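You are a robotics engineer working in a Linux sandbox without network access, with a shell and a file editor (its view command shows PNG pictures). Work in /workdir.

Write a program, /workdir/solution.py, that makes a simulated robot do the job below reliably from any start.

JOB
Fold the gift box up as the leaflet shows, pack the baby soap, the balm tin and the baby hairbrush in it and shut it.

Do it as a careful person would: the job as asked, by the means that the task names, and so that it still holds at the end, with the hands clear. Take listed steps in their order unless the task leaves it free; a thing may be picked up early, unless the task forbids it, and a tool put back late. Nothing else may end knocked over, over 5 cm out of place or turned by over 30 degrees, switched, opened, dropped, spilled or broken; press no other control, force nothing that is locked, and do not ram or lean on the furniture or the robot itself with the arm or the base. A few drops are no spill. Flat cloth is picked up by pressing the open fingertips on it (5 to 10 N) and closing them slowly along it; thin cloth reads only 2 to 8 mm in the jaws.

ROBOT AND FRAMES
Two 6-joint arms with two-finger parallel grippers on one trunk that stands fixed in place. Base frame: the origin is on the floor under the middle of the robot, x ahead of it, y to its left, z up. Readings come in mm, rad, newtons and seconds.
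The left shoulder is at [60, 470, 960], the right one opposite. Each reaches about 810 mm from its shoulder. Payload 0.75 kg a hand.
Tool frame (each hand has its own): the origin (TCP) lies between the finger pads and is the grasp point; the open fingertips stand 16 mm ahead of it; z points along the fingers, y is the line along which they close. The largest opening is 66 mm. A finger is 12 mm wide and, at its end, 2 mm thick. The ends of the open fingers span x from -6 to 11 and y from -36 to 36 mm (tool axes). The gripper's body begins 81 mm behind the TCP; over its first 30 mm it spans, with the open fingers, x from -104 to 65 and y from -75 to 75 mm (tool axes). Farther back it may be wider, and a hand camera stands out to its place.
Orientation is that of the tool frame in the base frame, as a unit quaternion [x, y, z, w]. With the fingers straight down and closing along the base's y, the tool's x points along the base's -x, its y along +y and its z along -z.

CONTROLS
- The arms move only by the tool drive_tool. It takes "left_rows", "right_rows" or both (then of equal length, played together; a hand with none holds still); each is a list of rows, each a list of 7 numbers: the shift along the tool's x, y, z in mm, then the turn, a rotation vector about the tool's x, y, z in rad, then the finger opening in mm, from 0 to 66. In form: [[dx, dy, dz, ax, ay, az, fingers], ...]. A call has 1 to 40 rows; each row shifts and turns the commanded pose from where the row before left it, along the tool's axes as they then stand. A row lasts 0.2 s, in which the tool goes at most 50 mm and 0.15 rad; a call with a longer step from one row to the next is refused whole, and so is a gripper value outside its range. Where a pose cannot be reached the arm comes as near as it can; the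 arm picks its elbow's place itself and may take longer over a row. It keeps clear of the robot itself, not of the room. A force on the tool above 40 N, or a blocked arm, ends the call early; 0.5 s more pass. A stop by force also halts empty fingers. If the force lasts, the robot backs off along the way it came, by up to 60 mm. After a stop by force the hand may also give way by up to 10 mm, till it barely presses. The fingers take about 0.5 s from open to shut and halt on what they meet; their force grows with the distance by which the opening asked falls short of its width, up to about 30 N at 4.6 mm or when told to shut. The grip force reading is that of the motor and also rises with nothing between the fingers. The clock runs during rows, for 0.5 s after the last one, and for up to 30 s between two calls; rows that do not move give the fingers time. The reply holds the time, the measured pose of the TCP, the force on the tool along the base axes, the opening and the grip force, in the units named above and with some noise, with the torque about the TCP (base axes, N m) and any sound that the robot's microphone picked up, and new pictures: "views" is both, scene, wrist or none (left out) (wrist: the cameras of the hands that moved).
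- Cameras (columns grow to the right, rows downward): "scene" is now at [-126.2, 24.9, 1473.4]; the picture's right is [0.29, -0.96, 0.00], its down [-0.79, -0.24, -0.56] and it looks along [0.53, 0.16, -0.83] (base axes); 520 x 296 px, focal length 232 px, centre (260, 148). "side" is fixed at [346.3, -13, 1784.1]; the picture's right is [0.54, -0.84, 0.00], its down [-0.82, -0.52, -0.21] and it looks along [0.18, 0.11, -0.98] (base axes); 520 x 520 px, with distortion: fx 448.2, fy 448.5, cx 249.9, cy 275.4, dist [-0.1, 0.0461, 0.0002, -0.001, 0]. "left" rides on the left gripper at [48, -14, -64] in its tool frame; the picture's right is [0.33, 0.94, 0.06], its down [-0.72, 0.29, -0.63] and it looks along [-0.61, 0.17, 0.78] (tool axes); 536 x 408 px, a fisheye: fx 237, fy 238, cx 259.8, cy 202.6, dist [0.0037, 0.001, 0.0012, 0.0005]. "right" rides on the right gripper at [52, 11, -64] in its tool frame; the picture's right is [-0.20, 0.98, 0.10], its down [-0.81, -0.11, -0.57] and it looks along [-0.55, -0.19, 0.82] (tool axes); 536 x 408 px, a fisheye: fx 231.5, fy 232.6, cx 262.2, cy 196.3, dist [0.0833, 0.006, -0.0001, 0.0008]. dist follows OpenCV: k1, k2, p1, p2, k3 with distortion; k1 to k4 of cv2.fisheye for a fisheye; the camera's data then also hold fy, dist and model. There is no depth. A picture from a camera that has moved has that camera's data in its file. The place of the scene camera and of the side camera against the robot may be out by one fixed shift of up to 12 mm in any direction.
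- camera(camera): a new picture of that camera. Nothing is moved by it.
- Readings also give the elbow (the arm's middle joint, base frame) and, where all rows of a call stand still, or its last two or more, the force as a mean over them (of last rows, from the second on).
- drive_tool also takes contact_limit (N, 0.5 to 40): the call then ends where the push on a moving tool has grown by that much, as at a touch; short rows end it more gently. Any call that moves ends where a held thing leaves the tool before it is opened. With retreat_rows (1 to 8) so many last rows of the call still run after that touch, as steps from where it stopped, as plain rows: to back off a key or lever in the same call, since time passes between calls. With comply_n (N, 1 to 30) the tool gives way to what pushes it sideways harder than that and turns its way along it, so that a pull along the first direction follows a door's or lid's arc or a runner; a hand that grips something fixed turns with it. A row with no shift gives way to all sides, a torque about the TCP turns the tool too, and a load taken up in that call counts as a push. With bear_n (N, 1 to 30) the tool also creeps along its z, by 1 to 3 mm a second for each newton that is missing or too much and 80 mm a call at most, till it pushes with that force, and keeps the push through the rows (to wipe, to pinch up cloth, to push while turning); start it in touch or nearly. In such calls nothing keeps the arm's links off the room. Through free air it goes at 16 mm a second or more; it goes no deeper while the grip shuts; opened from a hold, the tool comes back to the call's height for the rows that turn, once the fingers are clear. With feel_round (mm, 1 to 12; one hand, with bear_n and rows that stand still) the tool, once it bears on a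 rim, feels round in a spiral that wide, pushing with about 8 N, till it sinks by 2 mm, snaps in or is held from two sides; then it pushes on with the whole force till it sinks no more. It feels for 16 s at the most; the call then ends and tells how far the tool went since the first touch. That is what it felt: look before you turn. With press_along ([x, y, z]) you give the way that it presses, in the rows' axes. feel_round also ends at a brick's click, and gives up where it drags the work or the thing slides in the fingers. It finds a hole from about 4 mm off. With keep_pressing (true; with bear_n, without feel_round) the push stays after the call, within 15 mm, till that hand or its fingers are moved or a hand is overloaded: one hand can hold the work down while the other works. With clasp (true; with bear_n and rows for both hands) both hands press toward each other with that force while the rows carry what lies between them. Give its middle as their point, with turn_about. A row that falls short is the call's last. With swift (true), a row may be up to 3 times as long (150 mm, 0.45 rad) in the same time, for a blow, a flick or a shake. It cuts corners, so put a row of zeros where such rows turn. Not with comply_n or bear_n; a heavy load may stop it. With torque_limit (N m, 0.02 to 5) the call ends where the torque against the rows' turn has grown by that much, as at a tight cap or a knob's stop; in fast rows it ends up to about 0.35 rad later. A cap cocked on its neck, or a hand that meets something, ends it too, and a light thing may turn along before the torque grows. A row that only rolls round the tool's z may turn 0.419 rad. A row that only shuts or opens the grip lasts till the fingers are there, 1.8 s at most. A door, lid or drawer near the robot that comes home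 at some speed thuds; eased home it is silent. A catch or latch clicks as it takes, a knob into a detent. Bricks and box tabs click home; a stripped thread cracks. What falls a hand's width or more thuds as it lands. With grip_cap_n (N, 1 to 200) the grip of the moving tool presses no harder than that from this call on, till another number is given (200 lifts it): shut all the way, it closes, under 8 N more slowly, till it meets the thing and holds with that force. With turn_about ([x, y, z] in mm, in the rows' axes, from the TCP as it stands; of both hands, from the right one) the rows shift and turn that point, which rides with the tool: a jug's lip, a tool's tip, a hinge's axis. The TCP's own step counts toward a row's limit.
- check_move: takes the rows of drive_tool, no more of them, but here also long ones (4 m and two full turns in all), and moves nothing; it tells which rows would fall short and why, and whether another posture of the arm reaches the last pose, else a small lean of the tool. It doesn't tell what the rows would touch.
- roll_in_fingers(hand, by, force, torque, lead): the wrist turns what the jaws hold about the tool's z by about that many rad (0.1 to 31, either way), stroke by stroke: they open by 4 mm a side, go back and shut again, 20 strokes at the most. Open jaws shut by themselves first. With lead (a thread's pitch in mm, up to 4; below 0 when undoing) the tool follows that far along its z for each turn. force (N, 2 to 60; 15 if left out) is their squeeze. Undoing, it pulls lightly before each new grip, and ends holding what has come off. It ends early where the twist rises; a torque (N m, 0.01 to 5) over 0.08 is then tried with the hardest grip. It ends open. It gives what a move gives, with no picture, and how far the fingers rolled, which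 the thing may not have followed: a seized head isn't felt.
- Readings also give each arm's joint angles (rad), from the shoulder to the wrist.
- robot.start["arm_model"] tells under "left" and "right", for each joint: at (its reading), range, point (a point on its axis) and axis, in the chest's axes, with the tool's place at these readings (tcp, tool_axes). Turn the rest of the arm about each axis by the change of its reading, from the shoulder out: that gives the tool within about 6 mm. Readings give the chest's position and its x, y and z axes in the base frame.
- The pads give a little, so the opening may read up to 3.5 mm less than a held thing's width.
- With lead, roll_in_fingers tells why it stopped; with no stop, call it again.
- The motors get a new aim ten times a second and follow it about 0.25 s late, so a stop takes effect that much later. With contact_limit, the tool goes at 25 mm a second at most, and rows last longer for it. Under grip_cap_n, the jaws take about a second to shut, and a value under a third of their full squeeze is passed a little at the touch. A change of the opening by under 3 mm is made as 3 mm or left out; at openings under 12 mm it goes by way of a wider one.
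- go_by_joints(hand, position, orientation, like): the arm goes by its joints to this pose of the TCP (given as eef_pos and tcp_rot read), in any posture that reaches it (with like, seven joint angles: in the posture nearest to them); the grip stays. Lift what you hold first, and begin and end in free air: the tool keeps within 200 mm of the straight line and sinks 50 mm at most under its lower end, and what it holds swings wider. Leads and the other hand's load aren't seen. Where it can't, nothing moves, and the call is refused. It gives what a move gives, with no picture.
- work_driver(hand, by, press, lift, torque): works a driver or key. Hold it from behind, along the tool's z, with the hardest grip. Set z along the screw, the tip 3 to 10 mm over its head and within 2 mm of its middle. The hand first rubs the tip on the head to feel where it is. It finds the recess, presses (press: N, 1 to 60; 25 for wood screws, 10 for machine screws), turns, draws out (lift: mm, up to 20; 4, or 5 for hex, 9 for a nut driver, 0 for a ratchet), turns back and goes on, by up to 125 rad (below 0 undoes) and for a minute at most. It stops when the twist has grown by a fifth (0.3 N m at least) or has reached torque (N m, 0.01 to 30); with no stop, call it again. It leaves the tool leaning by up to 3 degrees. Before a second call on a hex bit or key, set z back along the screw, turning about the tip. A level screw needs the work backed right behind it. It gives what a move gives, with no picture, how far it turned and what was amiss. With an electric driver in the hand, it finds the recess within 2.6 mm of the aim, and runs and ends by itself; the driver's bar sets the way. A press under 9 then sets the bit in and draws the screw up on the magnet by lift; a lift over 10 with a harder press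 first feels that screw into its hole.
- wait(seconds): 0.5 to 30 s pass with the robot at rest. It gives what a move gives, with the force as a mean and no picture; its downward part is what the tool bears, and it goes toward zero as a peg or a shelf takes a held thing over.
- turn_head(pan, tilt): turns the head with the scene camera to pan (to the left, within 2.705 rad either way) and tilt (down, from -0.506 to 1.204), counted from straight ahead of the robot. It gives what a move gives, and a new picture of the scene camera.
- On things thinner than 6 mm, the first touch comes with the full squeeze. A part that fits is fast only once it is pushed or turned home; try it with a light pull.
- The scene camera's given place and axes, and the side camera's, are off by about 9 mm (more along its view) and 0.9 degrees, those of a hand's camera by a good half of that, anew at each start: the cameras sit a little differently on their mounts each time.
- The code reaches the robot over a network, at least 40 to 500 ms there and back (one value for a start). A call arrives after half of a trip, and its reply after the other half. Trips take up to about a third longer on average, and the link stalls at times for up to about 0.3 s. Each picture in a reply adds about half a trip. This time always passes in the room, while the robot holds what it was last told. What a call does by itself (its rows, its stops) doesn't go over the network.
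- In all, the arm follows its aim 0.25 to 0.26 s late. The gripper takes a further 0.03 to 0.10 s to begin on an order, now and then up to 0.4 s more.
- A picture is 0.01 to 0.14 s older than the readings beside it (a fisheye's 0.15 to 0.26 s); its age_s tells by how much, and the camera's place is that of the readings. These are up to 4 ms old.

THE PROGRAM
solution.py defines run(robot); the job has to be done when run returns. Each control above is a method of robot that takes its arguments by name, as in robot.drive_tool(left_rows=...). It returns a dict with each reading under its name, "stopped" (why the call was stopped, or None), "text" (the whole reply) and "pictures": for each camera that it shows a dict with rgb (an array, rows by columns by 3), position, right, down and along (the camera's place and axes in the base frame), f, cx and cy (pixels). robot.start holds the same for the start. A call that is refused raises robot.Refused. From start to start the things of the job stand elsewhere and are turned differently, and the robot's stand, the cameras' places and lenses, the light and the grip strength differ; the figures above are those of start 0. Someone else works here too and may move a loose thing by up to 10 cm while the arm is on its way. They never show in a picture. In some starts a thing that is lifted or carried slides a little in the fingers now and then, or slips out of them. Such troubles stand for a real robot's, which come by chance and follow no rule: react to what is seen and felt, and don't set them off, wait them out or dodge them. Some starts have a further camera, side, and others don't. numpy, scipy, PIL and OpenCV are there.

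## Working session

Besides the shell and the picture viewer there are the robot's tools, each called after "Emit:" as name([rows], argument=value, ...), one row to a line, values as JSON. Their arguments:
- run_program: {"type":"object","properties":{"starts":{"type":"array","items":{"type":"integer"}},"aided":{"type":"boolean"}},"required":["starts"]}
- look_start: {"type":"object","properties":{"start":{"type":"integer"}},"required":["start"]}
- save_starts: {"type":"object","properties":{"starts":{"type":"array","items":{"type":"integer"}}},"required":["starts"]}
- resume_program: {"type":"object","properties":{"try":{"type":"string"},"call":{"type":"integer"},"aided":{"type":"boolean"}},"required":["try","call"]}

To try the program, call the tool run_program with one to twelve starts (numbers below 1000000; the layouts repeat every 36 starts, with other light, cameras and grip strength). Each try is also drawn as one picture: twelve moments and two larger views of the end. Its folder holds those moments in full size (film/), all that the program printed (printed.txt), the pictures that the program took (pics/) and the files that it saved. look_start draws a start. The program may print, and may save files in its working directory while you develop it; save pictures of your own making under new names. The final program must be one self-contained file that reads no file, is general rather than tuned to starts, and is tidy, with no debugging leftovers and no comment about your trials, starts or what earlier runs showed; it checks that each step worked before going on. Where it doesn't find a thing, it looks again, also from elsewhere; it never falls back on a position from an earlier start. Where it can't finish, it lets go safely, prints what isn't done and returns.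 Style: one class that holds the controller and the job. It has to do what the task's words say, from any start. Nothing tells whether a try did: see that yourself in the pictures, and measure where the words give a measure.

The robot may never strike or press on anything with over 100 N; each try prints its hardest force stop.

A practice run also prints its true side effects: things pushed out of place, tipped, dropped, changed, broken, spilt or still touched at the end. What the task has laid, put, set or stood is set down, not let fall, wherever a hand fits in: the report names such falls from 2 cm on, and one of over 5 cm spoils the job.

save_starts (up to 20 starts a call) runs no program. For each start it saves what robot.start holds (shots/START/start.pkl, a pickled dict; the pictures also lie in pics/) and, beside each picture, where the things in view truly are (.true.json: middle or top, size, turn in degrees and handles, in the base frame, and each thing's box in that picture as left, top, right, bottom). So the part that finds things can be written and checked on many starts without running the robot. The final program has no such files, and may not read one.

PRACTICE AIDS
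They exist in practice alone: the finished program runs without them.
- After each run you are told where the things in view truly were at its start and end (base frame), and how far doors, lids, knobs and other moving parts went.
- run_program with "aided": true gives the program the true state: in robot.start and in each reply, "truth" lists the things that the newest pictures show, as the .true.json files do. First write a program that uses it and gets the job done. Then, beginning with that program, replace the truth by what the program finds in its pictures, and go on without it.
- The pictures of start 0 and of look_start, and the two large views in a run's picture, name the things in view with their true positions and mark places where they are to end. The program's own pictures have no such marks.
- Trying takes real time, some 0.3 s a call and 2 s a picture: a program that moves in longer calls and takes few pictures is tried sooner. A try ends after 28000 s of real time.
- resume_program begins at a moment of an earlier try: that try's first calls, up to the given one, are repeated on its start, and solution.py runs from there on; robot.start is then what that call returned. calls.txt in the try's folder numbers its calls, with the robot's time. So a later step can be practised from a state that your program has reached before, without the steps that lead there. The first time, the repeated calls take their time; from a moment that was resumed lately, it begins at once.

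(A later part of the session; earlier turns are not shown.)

```bash
cd /workdir && cat src/a_geom.py src/b_pix.py
```

```text
"""Folds a roll-end gift box, packs three things in it and shuts it, with two soft arms.

Lengths are in mm, forces in N and hinge angles in degrees. The box frame has its origin in
the middle of the box's floor, y toward the lid and z up.
"""
import re
from collections import namedtuple
from itertools import product

import cv2
import numpy as np
from scipy.ndimage import map_coordinates
from scipy.optimize import least_squares
from scipy.spatial import cKDTree
from scipy.spatial.distance import cdist
from scipy.spatial.transform import Rotation

X, Y, Z = np.eye(3)
ZERO = np.zeros(3)

# The arms.
ARMS = ("left", "right")
OTHER = {"left": "right", "right": "left"}
MIRROR = {"left": -1.0, "right": 1.0}
SHOULDER = {"left": np.array([60.0, 470, 960]), "right": np.array([60.0, -470, 960])}
UPPER_ARM, FOREARM, HAND, CRANK = np.hypot(300, 59.55), 300.0, 199.74, np.arctan2(59.55, 300)
JOINT_LOW = np.array([-1.6, -1.2, 0.55, -2.3, 0.25, -2.9])    # off the stops and the singular postures
JOINT_HIGH = np.array([1.9, 1.17, 2.9, 2.3, 2.1, 2.9])
STIFFNESS = np.array([70, 265, 270, 80, 90, 40]) * 1e3        # N mm per rad
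LAG = np.r_[np.zeros(6), 0, -21, -14, -45, -94, 0, 0.5, 15, 7, 2.2, 3.8, 1.6, np.zeros(6)] * 1e-3   # see lag_terms
LAG_SPREAD = np.r_[[8e3] * 3, [20] * 3, 0, 5, 5, 40, 30, 0, 1.5, 4, 3, 2, 2, 2, 1.5, [3] * 5] * 1e-3
WORK_PLACE = np.array([400.0, 0, 800])
PARKED = np.array([0.25, -0.55, 2.0, 0.0, 1.6, 0.0])
TIP = np.array([3.5, 0.0, 16.0])                              # between the fingers' ends, tool frame
PLATE_EDGE, PLATE_TOP = 195.0, 835.0                          # the plate that carries the arms

# Where the fingertips are to be, how the hand is turned and opened, and how it pushes there.
Way = namedtuple("Way", "tip rot grip push", defaults=(0.0, ZERO))
Panel = namedtuple("Panel", "parent hinge axis outline")
Thing = namedtuple("Thing", "centre heading size")


def mirrored(outline):
    return [(-x, y) for x, y in outline[::-1]]


def whole(half):
    return half + mirrored(half)


# The blank.
CARD, WALL = 3.0, 49.0
SIDE = [(86.5, -88.2), (135.5, -88.2), (135.5, 88.2), (86.5, 88.2)]
FRONT_EAR = [(90.5, -147.3), (123.5, -147.3), (133.6, -127.4), (133.6, -88.2), (90.5, -88.2)]
BACK_EAR = [(90.5, 88.2), (133.6, 88.2), (133.6, 126.1), (123.5, 146.1), (90.5, 146.1)]
WING = [(82, 147.5), (96.6, 153.7), (108.8, 167.3), (122.8, 192.9), (122.8, 292.6), (82, 309)]
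PANELS = {
    "floor": Panel(None, None, None, whole([(86.5, -91.6), (86.5, 91.5)])),
    "left side": Panel("floor", -86.5 * X, Y, mirrored(SIDE)),
    "right side": Panel("floor", 86.5 * X, -Y, SIDE),
    "left front ear": Panel("left side", -88.2 * Y, -X, mirrored(FRONT_EAR)),
    "right front ear": Panel("right side", -88.2 * Y, -X, FRONT_EAR),
    "left back ear": Panel("left side", 88.2 * Y, X, mirrored(BACK_EAR)),
    "right back ear": Panel("right side", 88.2 * Y, X, BACK_EAR),
    "front wall": Panel("floor", -91.6 * Y, -X, whole([(87.5, -140.7), (87.5, -91.6)])),
    "wall top": Panel("front wall", -140.7 * Y, -X, whole([(84, -147.5), (84, -140.7)])),
    "inner wall": Panel("wall top", -147.5 * Y, -X, whole(
        [(29.8, -193.6), (31.8, -196.5), (63.3, -196.5), (65.3, -193.6), (80.8, -193.6), (83.6, -147.5)])),
    "back wall": Panel("floor", 91.5 * Y, X, whole([(87.5, 91.5), (87.5, 140.5)])),
    "lid": Panel("back wall", 140.5 * Y, X, whole([(82, 140.5), (82, 315.9)])),
    "left wing": Panel("lid", -82 * X, Y, mirrored(WING)),
    "right wing": Panel("lid", 82 * X, -Y, WING),
    "flap": Panel("lid", 313.8 * Y, X, whole([(77.8, 313.8), (65.1, 356)])),
}


def unit(v):
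    return v / (np.linalg.norm(v, axis=-1, keepdims=True) + 1e-12)


def spin(axis, angle):
    """Rotation matrices about a unit axis, for one angle in rad or an array of them."""
    k = np.array([[0, -axis[2], axis[1]], [axis[2], 0, -axis[0]], [-axis[1], axis[0], 0]])
    angle = np.asarray(angle)[..., None, None]
    return np.eye(3) + np.sin(angle) * k + (1 - np.cos(angle)) * (k @ k)


def turn(axis, degrees):
    return spin(axis, np.radians(degrees))


def rotvec(matrix):
    return Rotation.from_matrix(matrix).as_rotvec()


def bearing(v):
    return np.degrees(np.arctan2(v[1], v[0]))


def pointing(heading, lean=0.0, sway=0.0, roll=0.0):
    """Fingers down, with their ends leant toward a heading and swayed to its left, rolled about themselves."""
    return turn(Z, heading) @ turn(Y, -lean) @ turn(X, sway) @ turn(Z, roll) @ np.diag([-1.0, 1, -1])


def forward(arm, q):
    """TCP, tool axes, joint places and joint axes for joint angles q of shape (..., 6)."""
    m, q = MIRROR[arm], np.moveaxis(q, -1, 0)
    waist = spin(Z, m * q[0])
    elbow = SHOULDER[arm] + (waist @ spin(Y, q[1] + CRANK))[..., 2] * UPPER_ARM
    fore = waist @ spin(Y, q[1] + q[2]) @ spin(Z, m * q[3])
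    wrist = elbow + fore[..., 2] * FOREARM
    rot = fore @ spin(Y, q[4]) @ spin(Z, m * q[5])
    shoulder = np.broadcast_to(SHOULDER[arm], wrist.shape)
    places = np.stack([shoulder, shoulder, elbow, wrist, wrist, wrist], -2)
    axes = np.stack([m * waist[..., 2], waist[..., 1], waist[..., 1],
                     m * fore[..., 2], fore[..., 1], m * rot[..., 2]], -2)
    return wrist + rot[..., 2] * HAND, rot, places, axes


def inverse(arm, tcp, rot):
    """Joint angles, elbow up and wrist bent down; a pose out of reach gives a straight elbow."""
    m, d = MIRROR[arm], tcp - rot[..., 2] * HAND - SHOULDER[arm]
    span = np.linalg.norm(d, axis=-1)
    waist, slope = np.arctan2(d[..., 1], d[..., 0]), np.arccos(d[..., 2] / span)
    upper = slope - np.arccos(np.clip((UPPER_ARM ** 2 + span ** 2 - FOREARM ** 2) / (2 * UPPER_ARM * span), -1, 1))
    fore = slope + np.arccos(np.clip((FOREARM ** 2 + span ** 2 - UPPER_ARM ** 2) / (2 * FOREARM * span), -1, 1))
    w = np.swapaxes(spin(Z, waist) @ spin(Y, fore), -1, -2) @ rot
    return np.stack([m * waist, upper - CRANK, fore - upper + CRANK, m * np.arctan2(w[..., 1, 2], w[..., 0, 2]),
                     np.arccos(np.clip(w[..., 2, 2], -1, 1)), m * np.arctan2(w[..., 2, 1], -w[..., 2, 0])], -1)


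def lag_terms(arm, q, sense):
    """How the joints' lag depends on an error in the commanded pose, on sag, on friction and on a local rest."""
    tcp, _, places, axes = forward(arm, q)
    jacobian = np.hstack([np.cross(axes, WORK_PLACE - places), axes]).T
    masses = np.array([0.3 * places[1] + 0.7 * places[2], (places[2] + places[3]) / 2, (places[3] + tcp) / 2])
    moments = -np.cross(axes[:, None], masses - places[:, None])[..., 2] / 1000
    weight = (moments * [[0, 0, 0], [1, 1, 1], [0, 1, 1], [0, 0, 1], [0, 0, 1], [0, 0, 0]]).sum(1)
    return np.hstack([np.linalg.inv(jacobian), np.diag(weight), np.diag(sense), np.eye(6)])


def hand_balls():
    """Balls that cover a hand: x, y, z, radius, and the share of the opening by which y grows."""
    balls = [(3.5 - 0.07 * d, s * (0.8 + 0.2 * d), 16 - d, 3.5 + 0.27 * d, s / 2)
             for d in (8, 20, 36, 56, 80) for s in (-1, 1)]
    balls += [(-7, s * 20, -92, 27, s / 2) for s in (-1, 1)]
    balls += [(-7, y, -100, 30, 0) for y in (-36, 0, 36)]
    balls += [(-82, 0, -104, 31, 0), (-50, 0, -112, 22, 0), (52, 0, -74, 27, 0),
              (0, 0, -135, 38, 0), (0, 0, -190, 38, 0)]
    return np.array(balls)


HAND_BALLS = hand_balls()
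FINGER_BALLS = 8                                              # the first balls, which may touch the work
FOREARM_BALLS = np.linspace(0.15, 1, 6)[:, None]
RADII = np.r_[HAND_BALLS[:, 3], np.full(len(FOREARM_BALLS), 38.0)]


def arm_balls(arm, q, grip=66.0):
    """The middles of the balls that cover a hand and its forearm."""
    tcp, rot, places, _ = forward(arm, q)
    local = HAND_BALLS[:, :3] + np.asarray(grip)[..., None, None] * HAND_BALLS[:, 4:] * Y
    elbow, wrist = places[..., 2:3, :], places[..., 3:4, :]
    hand = tcp[..., None, :] + local @ np.swapaxes(rot, -1, -2)
    return np.concatenate([hand, wrist + FOREARM_BALLS * (elbow - wrist)], -2)


def panel_frames(pose, angles):
    """For each panel the rotation and shift that take its flat outline to where it now is."""
    frames = {"floor": (spin(Z, pose[3]), np.array(pose[:3], float))}
    for name, panel in list(PANELS.items())[1:]:
        rot, shift = frames[panel.parent]
        fold = turn(panel.axis, angles.get(name, 0.0))
        frames[name] = (rot @ fold, shift + rot @ (panel.hinge - fold @ panel.hinge))
    return frames


def card_distance(points, frames):
    """Distance from points to the nearest of these panels, each taken as a rectangle."""
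    nearest = np.full(points.shape[:-1], np.inf)
    for name, (rot, shift) in frames.items():
        outline = np.pad(PANELS[name].outline, ((0, 0), (0, 1)))
        local = (points - shift) @ rot
        nearest = np.minimum(nearest, np.linalg.norm(local - np.clip(local, outline.min(0), outline.max(0)), axis=-1))
    return nearest


class Setback(Exception):
    """A step did not go as planned."""


def shifted(way, by):
    return way._replace(tip=way.tip + by)


def overhang(rot):
    """How far the lowest corner of a fingertip lies below the middle of its inner edge."""
    return 4.85 * abs(rot[2, 0]) + 1.56 * abs(rot[2, 1])


def finger_section(rot, up, height):
    """The corners of the shut fingers' section at this height over their tip, from the tip."""
    corners = np.array(list(product((-4.85, 4.85), (-1.56, 1.56), (0,)))) @ rot.T
    edges = np.array(list(product((-0.349, 0.209), (-0.416, 0.416), (-1,)))) @ rot.T
    return corners + edges * np.maximum((height - corners @ up) / np.maximum(edges @ up, 0.1), 0)[:, None]


def outline_of(thing):
    """Points all over the top of a loose thing."""
    grid = np.array(list(product(np.linspace(-0.5, 0.5, 7), (-0.5, 0, 0.5), (0.5,))))
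    return thing.centre + (grid * thing.size) @ turn(Z, thing.heading).T


def crowding(room):
    """The cost of having only so much room."""
    return np.where(room > 3, (np.maximum(30 - room, 0) / 8) ** 2, np.inf)


HOLD_POSTURES = np.array(list(product((0, 15, 27, 36, 44, 52), (-30, -15, 0, 15, 30), range(-135, 136, 45)))).T
HOLD_TURNS = pointing(0, *HOLD_POSTURES)
HOLD_COSTS = (HOLD_POSTURES[0] / 35) ** 2 + (HOLD_POSTURES[1] / 30) ** 2 + (HOLD_POSTURES[2] / 150) ** 2
ANY_POSTURES = np.array([(heading, lean, 0, roll) for lean in (0, 15, 27, 36, 44) for roll in range(0, 360, 45)
                         for heading in range(0, 360, 30 if lean else 360)]).T
ANY_TURNS, ANY_COSTS = pointing(*ANY_POSTURES), (ANY_POSTURES[1] / 25) ** 2
DRAG_FORCE = 19.0

# Panels that are folded while their neighbour lies flat: middle of the crease, way out, width, places along the edge.
FLAT_FOLDS = {
    "left side": (-86.5 * X, -X, 49, [-50, -25, 0, 25, 50]),
    "right side": (86.5 * X, X, 49, [-50, -25, 0, 25, 50]),
    "inner wall": (-147.5 * Y, -Y, 46.1, [-12, 0, 12]),
    "left wing": (-82 * X + 243 * Y, -X, 40.8, [-30, 0, 30]),
    "right wing": (82 * X + 243 * Y, X, 40.8, [-30, 0, 30]),
    "flap": (313.8 * Y, Y, 42.2, [-30, 0, 30]),
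}
FRONT = ("front wall", "left front ear", "right front ear")
BITE_TILT, BITE_PRESS = 35.0, 25.0
# The leading fingertip's way down the inner wall, from the front crease: y, z, lean, opening, push along y and z.
TUCK_PATH = [(4, 66, 30, 44, 6, -3), (12, 64, 30, 44, 7, -6), (19, 58, 30, 44, 4, -7), (26, 49, 28, 44, 2, -6),
             (33, 38, 20, 39, 0, -4), (36, 25, 10, 39, 0, -3), (33, 14, 2, 35, 0, -3), (30, 4, -3, 32, 0, -3),
             (29, 3, -3, 30, 0, -1)]
Jaws = namedtuple("Jaws", "crease out rot")


def astride(jaws, heel, tilt, opening):
    """The way that has one finger on the card, so far out from a crease, and the other raised by a tilt."""
    raised = turn(np.cross(jaws.out, Z), tilt)
    rot = raised @ jaws.rot
    return Way(jaws.crease + heel * jaws.out + (CARD / 2 + overhang(rot)) * Z + opening / 2 * raised @ jaws.out,
               rot, opening)


# A picture with what was found in it: rims of dark things (pixel and outward normal), the dots on the card's
# cut edges, and for each pixel how much it speaks for card.
View = namedtuple("View", "name picture joints place axes rims dots card")


def to_pixels(picture, d):
    """Pixels of directions given in the camera's axes."""
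    side = np.linalg.norm(d[..., :2], axis=-1, keepdims=True) + 1e-9
    if picture.get("model") == "fisheye":
        angle = np.arctan2(side, d[..., 2:])
        radius = angle * np.polyval([*picture["dist"][::-1], 1], np.minimum(angle, 1.6) ** 2)
    else:
        radius = side / np.maximum(d[..., 2:], 0.1 * side)
    return d[..., :2] * radius / side * [picture["f"], picture.get("fy", picture["f"])] + [picture["cx"], picture["cy"]]


def to_rays(picture, pixels):
    """Directions, in the camera's axes, of pixels."""
    flat = (pixels - [picture["cx"], picture["cy"]]) / [picture["f"], picture.get("fy", picture["f"])]
    angles = np.linspace(0, 1.46, 600)
    radii = (to_pixels(picture, np.c_[np.sin(angles), 0 * angles, np.cos(angles)])[:, 0] - picture["cx"]) / picture["f"]
    angle = np.interp(np.linalg.norm(flat, axis=-1, keepdims=True), radii, angles)
    return np.concatenate([unit(flat) * np.sin(angle), np.cos(angle)], -1)


def disc(size):
    return cv2.getStructuringElement(cv2.MORPH_ELLIPSE, (size, size))


def find_rims(dark, light):
    """Where a mask ends against something lighter, to a fraction of a pixel, with the outward normals."""
    rims = [np.zeros((0, 4))]
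    for contour in cv2.findContours(dark, cv2.RETR_LIST, cv2.CHAIN_APPROX_NONE)[0]:
        if len(contour) >= 30:
            points = contour[:, 0].astype(float)
            along = unit(np.roll(points, -4, 0) - np.roll(points, 4, 0))
            rims.append(np.c_[points, -along[:, 1], along[:, 0]][::3])
    rims, steps = np.vstack(rims), np.arange(-4, 5.1, 0.5)
    across = rims[:, None, :2] + steps[:, None] * rims[:, None, 2:]
    profile = map_coordinates(light, [across[..., 1], across[..., 0]], order=1)
    rise = np.maximum(profile[:, 2:] - profile[:, :-2], 0)
    weight = np.maximum(rise - 0.6 * rise.max(1, keepdims=True), 0) + 1e-9
    offset = weight @ steps[1:-1] / weight.sum(1)
    rims[:, :2] += offset[:, None] * rims[:, 2:]
    return rims[(profile[:, -4:].min(1) > 1.5 * profile[:, :3].mean(1) + 28) & (abs(offset) < 3)]


def find_features(picture):
    rgb = cv2.GaussianBlur(picture["rgb"].astype(np.float32), (0, 0), 0.7)
    red, green, blue = np.moveaxis(rgb, 2, 0)
    close_up = picture.get("model") == "fisheye"
    plain = cv2.morphologyEx(red, cv2.MORPH_OPEN, disc(7 if close_up else 1))
    teal = (green - red) / (green + red + 20) > 0.17
    dark = teal | (plain < np.maximum(22, 0.38 * cv2.dilate(plain, disc(11))))
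    dark = cv2.morphologyEx(dark.astype(np.uint8), cv2.MORPH_OPEN, disc(3))
    dots = (red == cv2.dilate(red, disc(5))) & (red > 1.6 * plain + 20) & (red > blue + 4) & (dark > 0)
    dots &= cv2.dilate(teal.astype(np.uint8), disc(25)) > 0
    card = np.where(dark, np.where(teal, 1.0, 0.0), np.clip((25 - plain) / 30, -1, 0)).astype(np.float32)
    return find_rims(dark, plain), np.argwhere(dots)[:, ::-1].astype(float), card


def card_edges():
    """The edges of each panel's two faces and of its middle layer: panel, layer, both ends, and whether it is dotted."""
    edges = []
    for (index, (name, panel)), layer in product(enumerate(PANELS.items()), (-1, 1, 0)):
        for a, b in zip(panel.outline, np.roll(panel.outline, -1, 0)):
            dotted = not layer and abs(a[0] + b[0]) > 200 and abs(a[1] - b[1]) > abs(a[0] - b[0])
            edges.append((index, layer, *a, layer * CARD / 2, *b, layer * CARD / 2, dotted))
    return np.array(edges)


EDGES = card_edges()
EDGE_STEPS = np.ceil(np.linalg.norm(EDGES[:, 5:8] - EDGES[:, 2:5], axis=1) / 8).astype(int)
STEP_EDGE = np.repeat(np.arange(len(EDGES)), EDGE_STEPS)
STEP_SHARE = np.concatenate([np.arange(count) / count for count in EDGE_STEPS])[:, None]
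LOOPS = np.split(np.arange(len(STEP_EDGE)), np.flatnonzero(np.diff(EDGES[STEP_EDGE, 1])) + 1)
NEXT_STEP = np.concatenate([np.roll(loop, -1) for loop in LOOPS])


def edge_ends(pose, angles):
    rots, shifts = (np.array(part)[EDGES[:, 0].astype(int)] for part in zip(*panel_frames(pose, angles).values()))
    return np.einsum("nij,nkj->kni", rots, EDGES[:, 2:8].reshape(-1, 2, 3)) + shifts


def draw_card(picture, place, axes, ends):
    """The pixels that the card covers, and its edges as short pieces between pixels."""
    points = ends[0, STEP_EDGE] * (1 - STEP_SHARE) + ends[1, STEP_EDGE] * STEP_SHARE
    pixels = to_pixels(picture, (points - place) @ axes)
    cover, fixed = np.zeros(picture["rgb"].shape[:2], np.uint8), np.round(16 * pixels).astype(np.int32)
    for loop in LOOPS:
        cv2.fillPoly(cover, [fixed[loop]], 1, shift=4)
    return cover, np.stack([pixels, pixels[NEXT_STEP]], 1)


def pair_up(points, normals, pieces, outward, gate):
    """For the points that lie within a gate of a piece that faces their way: their numbers and the pieces'."""
    if not len(points) or not len(pieces):
        return np.zeros(0, int), np.zeros(0, int)
    tree = cKDTree(np.c_[pieces.mean(1), (gate + 8) * outward])
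    near = tree.query(np.c_[points, (gate + 8) * normals], range(1, min(4, len(pieces)) + 1))[1]
    along, off = pieces[near, 1] - pieces[near, 0], points[:, None] - pieces[near, 0]
    off -= along * np.clip((off * along).sum(-1) / ((along ** 2).sum(-1) + 1e-9), 0, 1)[..., None]
    gap = np.hypot(np.linalg.norm(off, axis=-1), 1.5 * gate * np.linalg.norm(normals[:, None] - outward[near], axis=-1))
    kept = np.flatnonzero(gap.min(1) < gate)
    return kept, near[kept, gap[kept].argmin(1)]


def match_card(view, place, axes, ends, gate):
    """The rays of the rims and dots that lie near an edge of the card as it is believed to be, and those edges."""
    cover, pieces = draw_card(view.picture, place, axes, ends)
    outward = unit(pieces[:, 1] - pieces[:, 0]) @ [[0, 1], [-1, 0]]
    beside = pieces.mean(1) + np.array([1.5, 4, -1.5, -4])[:, None, None] * outward
    ahead, behind = map_coordinates(cover, [beside[..., 1], beside[..., 0]], order=0, cval=1).reshape(2, 2, -1).any(1)
    outward[ahead] *= -1
    outer, dotted = np.flatnonzero((ahead != behind) & (EDGES[STEP_EDGE, 1] != 0)), np.flatnonzero(EDGES[STEP_EDGE, 8])
    twin = np.concatenate([LOOPS[i + (1, -1, 0)[i % 3]] for i in range(len(LOOPS))])[outer]
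    outer = outer[((pieces[outer] - pieces[twin]).mean(1) * outward[outer]).sum(1) >= 0]
    rims, at_rims = pair_up(view.rims[:, :2], view.rims[:, 2:], pieces[outer], outward[outer], gate)
    dots, at_dots = pair_up(view.dots, 0 * view.dots, pieces[dotted], 0 * outward[dotted], gate)
    rays = to_rays(view.picture, np.vstack([view.rims[rims, :2], view.dots[dots]]))
    return rays, STEP_EDGE[np.r_[outer[at_rims], dotted[at_dots]]]


def off_edges(view, place, axes, ends, rays):
    """By how many pixels rays pass the edges with these ends."""
    return view.picture["f"] * (unit(np.cross(ends[0] - place, ends[1] - place)) @ axes * rays).sum(1)
```

```bash
cd /workdir && cat src/c_ctrl.py src/aid.py
```

```text
class GiftBoxJob:
    """The controller of the two arms, and the job."""

    def __init__(self, robot):
        self.robot, self.reading = robot, robot.start
        self.offsets = {arm: np.zeros(6) for arm in ARMS}     # true joint angles less the read ones
        self.shift = {arm: np.zeros(3) for arm in ARMS}       # true place of the arm less the stated one
        self.lag = {arm: LAG.copy() for arm in ARMS}
        self.lag_doubt = {arm: np.diag(LAG_SPREAD ** 2) for arm in ARMS}
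        self.grip = {arm: float(np.clip(self.reading[arm + "_grip_width"], 0, 66)) for arm in ARMS}
        self.aim, self.push, self.trim, self.sense, self.command = {}, {}, {}, {}, {}
        for arm in ARMS:
            self.take_over(arm)
        self.pose = None                                      # the box: x, y, z and yaw in rad
        self.angles = {name: 0.0 for name in PANELS}
        self.things, self.carrying = {}, None
        self.leaflet = np.zeros((0, 3))

    # ---- Where the arms are

    def joints(self, arm):
        return np.delete(np.array(self.reading[arm + "_joint angles"], float), 2)

    def take_over(self, arm):
        """Go on from where the arm is measured to be."""
        self.aim[arm], self.push[arm] = self.joints(arm), ZERO
        self.trim[arm], self.sense[arm] = np.zeros(6), np.zeros(6)
        self.forget_lag(arm, np.r_[:6, 18:24])
        self.command[arm] = forward(arm, self.aim[arm] + self.lead(arm))[:2]

    def forget_lag(self, arm, terms):
        doubt = self.lag_doubt[arm]
        self.lag[arm][terms] = doubt[terms] = doubt[:, terms] = 0
        doubt[terms, terms] = LAG_SPREAD[terms] ** 2

    def lead(self, arm):
        return lag_terms(arm, self.aim[arm], self.sense[arm]) @ self.lag[arm]

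    def learn_lag(self, arm):
        """A Kalman step on how far the joints, at rest in free air, are from their aim."""
        terms, doubt = lag_terms(arm, self.aim[arm], self.sense[arm]), self.lag_doubt[arm]
        noise = 0.001 + LAG[12:18] * (1 - abs(self.sense[arm]))
        gain = doubt @ terms.T @ np.linalg.inv(terms @ doubt @ terms.T + np.diag(noise ** 2))
        self.lag[arm] += gain @ (self.aim[arm] + self.trim[arm] - self.joints(arm))
        self.lag_doubt[arm] = doubt - gain @ terms @ doubt

    def fingertips(self, arm, q=None):
        """The true place of the fingertips and the true tool axes, now or at read joint angles q."""
        tcp, rot, _, _ = forward(arm, (self.joints(arm) if q is None else q) + self.offsets[arm])
        return tcp + rot @ TIP + self.shift[arm], rot

    def solve(self, arm, tip, rot):
        return inverse(arm, tip - rot @ TIP - self.shift[arm], rot) - self.offsets[arm]

    def in_room(self, way):
        rot = spin(Z, self.pose[3])
        return Way(self.pose[:3] + rot @ way.tip, rot @ way.rot, way.grip, rot @ way.push)

    def in_box(self, point):
        return (point - self.pose[:3]) @ spin(Z, self.pose[3])

    def tip_in_box(self, arm):
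        return self.in_box(self.fingertips(arm)[0])

    # ---- Driving the soft joints

    def drive(self, steps, **options):
        """Play steps (joint angles, opening, push, trim), leading each joint by its load and its friction."""
        first, count = 0, max(len(s) for s in steps.values()) + 2     # the last rows stand still
        while first < count:
            rows = {arm + "_rows": [self.row(arm, *s[min(i, len(s) - 1)]) for i in range(first, min(count, first + 40))]
                    for arm, s in steps.items()}
            self.reading = self.robot.drive_tool(**rows, **options)
            stop, short = self.reading["stopped"] or "", "out of reach" in self.reading["text"]
            if stop:                                          # a stop relaxes both arms
                steps = {arm: steps.get(arm, [self.step(arm)]) for arm in ARMS}
            for arm in steps if stop or short else ():
                self.take_over(arm)
            if short or stop and (self.carrying or "left the tool" not in stop):
                raise Setback(stop or "a pose was out of reach")
            first = min(first + int(row[1]), count - 2) if (row := re.search(r"row (\d+)", stop)) else first + 40

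    def step(self, arm):
        return self.aim[arm], self.grip[arm], self.push[arm], self.trim[arm]

    def row(self, arm, q, grip, push, trim):
        tcp, rot, places, axes = forward(arm, q)
        load = np.cross(axes, tcp + rot @ TIP - places) @ push / STIFFNESS
        stuck = self.sense[arm] * (push[2] > -8)              # under a firm press, friction lasts only as long as motion
        self.sense[arm] = np.clip(stuck + (q - self.aim[arm]) / 0.0015, -1, 1)
        if push[2] < -8:
            self.sense[arm][1:3] = np.maximum(self.sense[arm][1:3], 0)
        self.aim[arm], self.grip[arm], self.push[arm], self.trim[arm] = q, grip, push, trim
        tcp, rot, _, _ = forward(arm, q + load + trim + self.lead(arm))
        place, axes = self.command[arm]
        step, twist = (tcp - place) @ axes, rotvec(axes.T @ rot)
        step, twist = step / max(1, np.linalg.norm(step) / 49.5), twist / max(1, np.linalg.norm(twist) / 0.149)
        self.command[arm] = place + axes @ step, axes @ Rotation.from_rotvec(twist).as_matrix()
        return [*map(float, step), *map(float, twist), float(np.clip(grip, 0, 66))]

    def move(self, ways, pace=25.0, keep_trim=False, **options):
        """Take one hand, or both in step, in straight lines through ways given in the box frame."""
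        last = {arm: Way(*self.fingertips(arm, self.aim[arm]), push=self.push[arm]) for arm in ways}
        steps = {arm: [] for arm in ways}
        for goals in zip(*ways.values()):
            goals = dict(zip(ways, map(self.in_room, goals)))
            twists = {arm: rotvec(last[arm].rot.T @ way.rot) for arm, way in goals.items()}
            count = int(np.ceil(max(max(np.linalg.norm(way.tip - last[arm].tip) / pace, np.linalg.norm(twists[arm]) / 0.08,
                                        np.linalg.norm(way.push - last[arm].push) / 4, 1) for arm, way in goals.items())))
            for (arm, way), t in product(goals.items(), np.arange(1, count + 1) / count):
                tip, rot, _, push = last[arm]
                q = self.solve(arm, tip + t * (way.tip - tip), rot @ Rotation.from_rotvec(t * twists[arm]).as_matrix())
                steps[arm].append((q, way.grip, push + t * (way.push - push)))
            last = goals
        for arm, path in steps.items():
            fade = np.linspace(1, float(keep_trim), len(path) + 1)[1:]
            steps[arm] = [(*step, share * self.trim[arm]) for step, share in zip(path, fade)]
        self.drive(steps, **options)

    def miss(self, arm):
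        """From where the fingertips are meant to be to where they are, along the box's axes."""
        return (self.fingertips(arm)[0] - self.fingertips(arm, self.aim[arm])[0]) @ spin(Z, self.pose[3])

    def settle(self, arm, within=1.2, tries=3):
        """In free air: learn how the joints lag, and make up for it."""
        for left in range(tries, -1, -1):
            self.learn_lag(arm)
            if not left or np.linalg.norm(self.miss(arm)) < within:
                return
            lag = self.aim[arm] - self.joints(arm)
            self.sense[arm] = np.where(abs(lag) > 0.001, np.sign(lag), self.sense[arm])
            self.drive({arm: [self.step(arm)]})

    def track(self, arm, ways, pace=5.0):
        """Follow ways against a load that is not known well, trimming the joints by their lag after each."""
        for way in ways:
            self.move({arm: [way]}, pace, keep_trim=True)
            self.trim[arm] = np.clip(self.trim[arm] + 0.7 * (self.aim[arm] - self.joints(arm)), -0.05, 0.05)

    # ---- Choosing postures and routes

    def balls(self, arm, q, grip):
        return arm_balls(arm, q + self.offsets[arm], grip) + self.shift[arm]

    def clearance(self, balls, panels=(), touching=True):
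        """Room between each ball and the table, the robot's plate, the leaflet, loose things and these panels."""
        over = np.stack([balls[..., 0] - PLATE_EDGE, balls[..., 2] - PLATE_TOP], -1)
        room = np.linalg.norm(np.maximum(over, 0), axis=-1) + np.minimum(over.max(-1), 0)
        clutter = np.vstack([self.leaflet] + [outline_of(thing) for thing in self.things.values()])
        if len(clutter):
            room = np.minimum(room, cKDTree(clutter).query(balls, distance_upper_bound=90)[0])
        frames = panel_frames(self.pose, self.angles)
        table = balls[..., 2] - self.pose[2] - RADII
        card = card_distance(balls, {name: frames[name] for name in panels}) - RADII
        if touching:
            table[..., :FINGER_BALLS] += 30
            card[..., :FINGER_BALLS] = 3 * card[..., :FINGER_BALLS] + 6
        return np.minimum(room - RADII, np.minimum(table, card))

    def standing(self, but=()):
        """The panels that are off the table, but for these and what hangs on them."""
        frames, names, skipped = panel_frames(self.pose, self.angles), [], set(but)
        for name, panel in PANELS.items():
            if panel.parent in skipped:
                skipped.add(name)
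            if name not in skipped and frames[name][0][2, 2] < 0.99:
                names.append(name)
        return names

    def rate(self, arm, options, panels):
        """(cost, option, joint angles) for those options (own cost, ways, details) that an arm can do, best first."""
        if not options:
            return []
        rot = spin(Z, self.pose[3])
        tips = np.array([[way.tip for way in option[1]] for option in options]) @ rot.T + self.pose[:3]
        q = self.solve(arm, tips, rot @ np.array([[way.rot for way in option[1]] for option in options]))
        spare = np.minimum(q - JOINT_LOW, JOINT_HIGH - q).min((1, 2))
        able = np.flatnonzero((spare > 0) & (abs(np.diff(q, axis=1)).max((1, 2), initial=0) < 2))
        if not len(able):
            return []
        balls = self.balls(arm, q[able], [[way.grip for way in options[i][1]] for i in able])
        room = self.clearance(balls, panels).min((1, 2))
        costs = np.array([options[i][0] for i in able]) + crowding(room) + 40 * np.maximum(0.15 - spare[able], 0)
        return [(costs[i], options[able[i]], q[able[i]]) for i in np.argsort(costs) if np.isfinite(costs[i])]

    def choose(self, options, panels=(), arms=ARMS):
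        """The best arm and option for a step that one hand does alone."""
        best = [(*rated[0][:2], arm) for arm in arms if (rated := self.rate(arm, options, panels))]
        if not best:
            raise Setback("out of reach")
        _, option, arm = min(best, key=lambda b: b[0])
        return arm, option

    def side_axes(self, side):
        """The way up a side wall that is propped from within, and the way in from its face."""
        rot = turn(PANELS[side].axis, min(self.angles[side], 85))
        return rot @ unit(PANELS[side].hinge), rot @ Z

    def holds(self, arm, spots, propped=None):
        """Options for pressing shut fingers on one of these spots, moved over to prop a side wall if one is named."""
        options = []
        for spot in spots:
            heading = bearing(np.r_[spot, 0] - self.in_box(SHOULDER[arm]))
            rots = turn(Z, heading) @ HOLD_TURNS
            for rot, cost in zip(rots, HOLD_COSTS):
                tip, inward = np.array([*spot, CARD / 2 + overhang(rot)]), ZERO
                if propped:
                    up, inward = self.side_axes(propped)
                    section = tip + finger_section(rot, up, WALL - tip[2]) - PANELS[propped].hinge
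                    corner = section[(section @ inward).argmin()]
                    tip[0] -= (corner @ inward - CARD / 2) / inward[0]
                    if abs(tip[0]) > 78 or abs(corner[1]) > 78:
                        continue
                options.append((cost, [Way(tip + 70 * Z + 18 * inward, rot), Way(tip, rot)], None))
        return options

    def pairs(self, options, moving, helps, propped=None, count=1):
        """The best (cost, working arm, its option, the other's ways) for a step that needs both hands."""
        found = []
        for arm in ARMS:
            works = self.rate(arm, options, self.standing(but=moving))
            holds = works and self.rate(OTHER[arm], helps(OTHER[arm]), [name for name in self.standing() if name != propped])
            if not holds:
                continue
            hold_costs = np.array([hold[0] for hold in holds])
            hold_balls = arm_balls(OTHER[arm], np.array([hold[2][1] for hold in holds])).reshape(-1, 3)
            for cost, option, q in works[:30]:
                if len(found) == count and cost + hold_costs[0] >= found[-1][0]:
                    break
                gaps = (cdist(hold_balls, arm_balls(arm, q).reshape(-1, 3)) - np.tile(RADII, len(q))).min(1)
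                total = cost + hold_costs + crowding(1.5 * (gaps.reshape(-1, len(RADII)) - RADII).min(1) - 9)
                if np.isfinite(total.min()):
                    found = sorted(found + [(total.min(), arm, option, holds[total.argmin()][1][1])], key=lambda f: f[0])[:count]
        if not found:
            raise Setback("out of reach")
        return found

    def route(self, arm, stops):
        path, last = [], self.aim[arm]
        for q in stops:
            tcp, rot, _, _ = forward(arm, np.linspace(last, q, 11))
            fastest = max(np.linalg.norm(np.diff(tcp, axis=0), axis=1).max() / 40,
                          np.linalg.norm(rotvec(np.swapaxes(rot[:-1], 1, 2) @ rot[1:]), axis=1).max() / 0.135)
            path += list(np.linspace(last, q, int(max(10 * fastest, abs(q - last).max() / 0.2)) + 2)[1:])
            last = q

    def travel(self, arm, goal, grip=None):
        """Go through free air to joint angles, over the top or by the parking place where the direct way is tight."""
        grip = self.grip[arm] if grip is None else grip
        other = arm_balls(OTHER[arm], self.joints(OTHER[arm]))

        def raised(q, by):
            return q - [0, by, 0, 0, 0, 0]

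        def room(path):
            balls = self.balls(arm, path, np.full(len(path), max(grip, self.grip[arm])))
            apart = (np.linalg.norm(arm_balls(arm, path)[:, :, None] - other, axis=-1) - RADII).min(-1) - RADII
            return np.minimum(self.clearance(balls, self.standing(), touching=False), apart).min(1)

        routes = [[goal]] + [[raised(self.aim[arm], by), *via, raised(goal, by), goal]
                             for via in ([], [PARKED]) for by in (0.15, 0.3, 0.5)] + [[PARKED, goal]]
        paths = [self.route(arm, stops) for stops in routes]
        enough = min(35, room(np.array([self.aim[arm], goal])).min() - 3)
        path = max(paths, key=lambda p: min(room(p).min(), enough) - 0.01 * len(p))
        self.drive({arm: [(q, grip, ZERO, np.zeros(6)) for q in path]})

    def reach(self, arm, way):
        way = self.in_room(way)
        self.forget_lag(arm, np.r_[18:24])
        self.travel(arm, self.solve(arm, way.tip, way.rot), way.grip)
        self.settle(arm, within=6)

    def park(self, arm):
        if abs(self.aim[arm] - PARKED).max() > 0.05:
            self.travel(arm, PARKED)

import pickle, time
np.set_printoptions(precision=2, suppress=True, linewidth=200)
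exec(open('/workdir/cal.py').read())
class Logged:
    def __init__(s, robot): s.robot=robot; s.start=robot.start; s.Refused=robot.Refused; s.log=[dict(tag='start',r=robot.start)]
    def __getattr__(s, name):
        def call(**k):
            r=getattr(s.robot,name)(**k); s.log.append(dict(tag=name,r=r))
            if name=='drive_tool':
                for l in r['text'].split('\n'):
                    if 'reach' in l or 'short' in l or 'sound' in l or 'heard' in l or 'click' in l: print('   !',len(s.log)-1,l[:200])
            return r
        return call
def tname(n): return n[9:].replace('lid wing','wing').replace('lid flap','flap')
class Aided(GiftBoxJob):
    def __init__(s, robot, resume=None):
        super().__init__(Logged(robot))
        if resume:
            import glob
            L=pickle.load(open(glob.glob(f'/workdir/runs/{resume[0]}*')[0]+'/log.pkl','rb'))
            s.__dict__.update(eval([e for e in L if e['tag']==resume[1] and 'state' in e][-1]['state'],{**globals(),'array':lambda a,shape=None,dtype=None:np.array(a,dtype).reshape(shape or np.shape(a)),'float64':float,'uint8':np.uint8,'inf':np.inf}))
            return
        x=[t for t in robot.start['truth'] if t['name']=='gift box'][0]['centre'][0]
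        c=CAL[min(CAL,key=lambda k:abs(k-x))]; s.pose=np.array(c['pose'])
        for a in ARMS: s.offsets[a]=np.radians(c[a][0]); s.shift[a]=np.array(c[a][1])
    def drive(s, steps, **o):
        super().drive(steps, **o)
        s.robot.log[-1]['cmd']={a:dict(qc=inverse(a,*s.command[a]),aim=s.aim[a].copy(),push=s.push[a],sense=s.sense[a].copy()) for a in steps}
    def settle(s, arm, **k):
        m=np.linalg.norm(s.miss(arm));n=len(s.robot.log);super().settle(arm,**k);s.robot.log[0].setdefault('settle',[]).append((arm[0],round(m,1),round(np.linalg.norm(s.miss(arm)),1),len(s.robot.log)-n))
    def mark(s, tag):
        with np.printoptions(precision=9,threshold=99999):
            s.robot.log[-1].update(tag=tag,state=repr({k:v for k,v in s.__dict__.items() if k not in('robot','reading','T')}))
        pass
    def note(s, tag, arm=None, cams=None):
        s.T={}
        for c in cams or [arm or 'scene']:
            s.T.update({t['name']:t for t in s.robot.camera(camera=c)['truth']}); s.robot.log[-1]['tag']=tag
        I=lambda a:','.join('%.0f'%x for x in a); R=spin(Z,s.pose[3]); b=s.T.get('gift box')
        print(f'#{len(s.robot.log)-1}',tag,*[f"{a[0]}:m({I(s.miss(a))}) F({I(np.array(s.reading[a+'_force'])@R)})" for a in ([arm]+[OTHER[arm]]*int(s.push[OTHER[arm]].any()) if arm else [])],
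              *[f"{tname(n).replace('left ','L').replace('right ','R').replace(' ','')}={t['now']:.0f}" for n,t in sorted(s.T.items()) if 'now' in t and abs(t['now']-s.angles[tname(n)])>1.5],
              f"box({I(s.in_box(b['centre']))},{b['yaw']-np.degrees(s.pose[3]):.0f},t{b['tilt']})" if b and (abs(s.in_box(b['centre'])).max()>1.5 or b['tilt'] or abs(b['yaw']-np.degrees(s.pose[3]))>1) else '')
    def ang(s,t,arm=None):
        s.note(t,arm,[arm or 'scene','side']);a=[s.T.get('gift box '+n,{'now':np.nan})['now'] for n in('front wall','wall top','inner wall')];c=np.radians(np.cumsum(a));print('    ',a,'y %.1f z %.1f'%(-91.6-np.cos(c)@[49.1,6.8,49],np.sin(c)@[49.1,6.8,49]))
    def look(s, tag='look'):
        s.note(tag,cams=['scene','side','left','right']); T=s.T
        M={'gift box':('centre',0,0),'gift box left side':('pivot',-86.5,0),'gift box right side':('pivot',86.5,0),'gift box front wall':('pivot',0,-91.6),'gift box back wall':('pivot',0,91.5)}
        K=[k for k in M if k in T];a=np.array([M[k][1:] for k in K]);b=np.array([T[k][M[k][0]][:2] for k in K])
        y=np.radians(T['gift box']['yaw']) if 'gift box' in T else s.pose[3]
        s.pose[[0,1,3]]=least_squares(lambda x:np.r_[(a@spin(Z,x[2])[:2,:2].T+x[:2]-b).ravel(),(x[2]-y)*(57 if 'gift box' in T else 1)],[0,0,y]).x
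        s.things.update({k:Thing(np.array(T[n]['centre']),T[n]['yaw'],np.array(T[n]['size'])) for k,n in(('soap','baby soap'),('tin','balm tin'),('brush','baby hairbrush')) if n in T})
        s.angles.update({tname(n):t['now'] for n,t in T.items() if 'now' in t}); s.mark(tag)
    def save(s): pickle.dump(s.robot.log,open('log.pkl','wb'))
import builtins
_out=open('out.txt','w')
def print(*a,**k): builtins.print(*a,**k,file=_out,flush=True)
```

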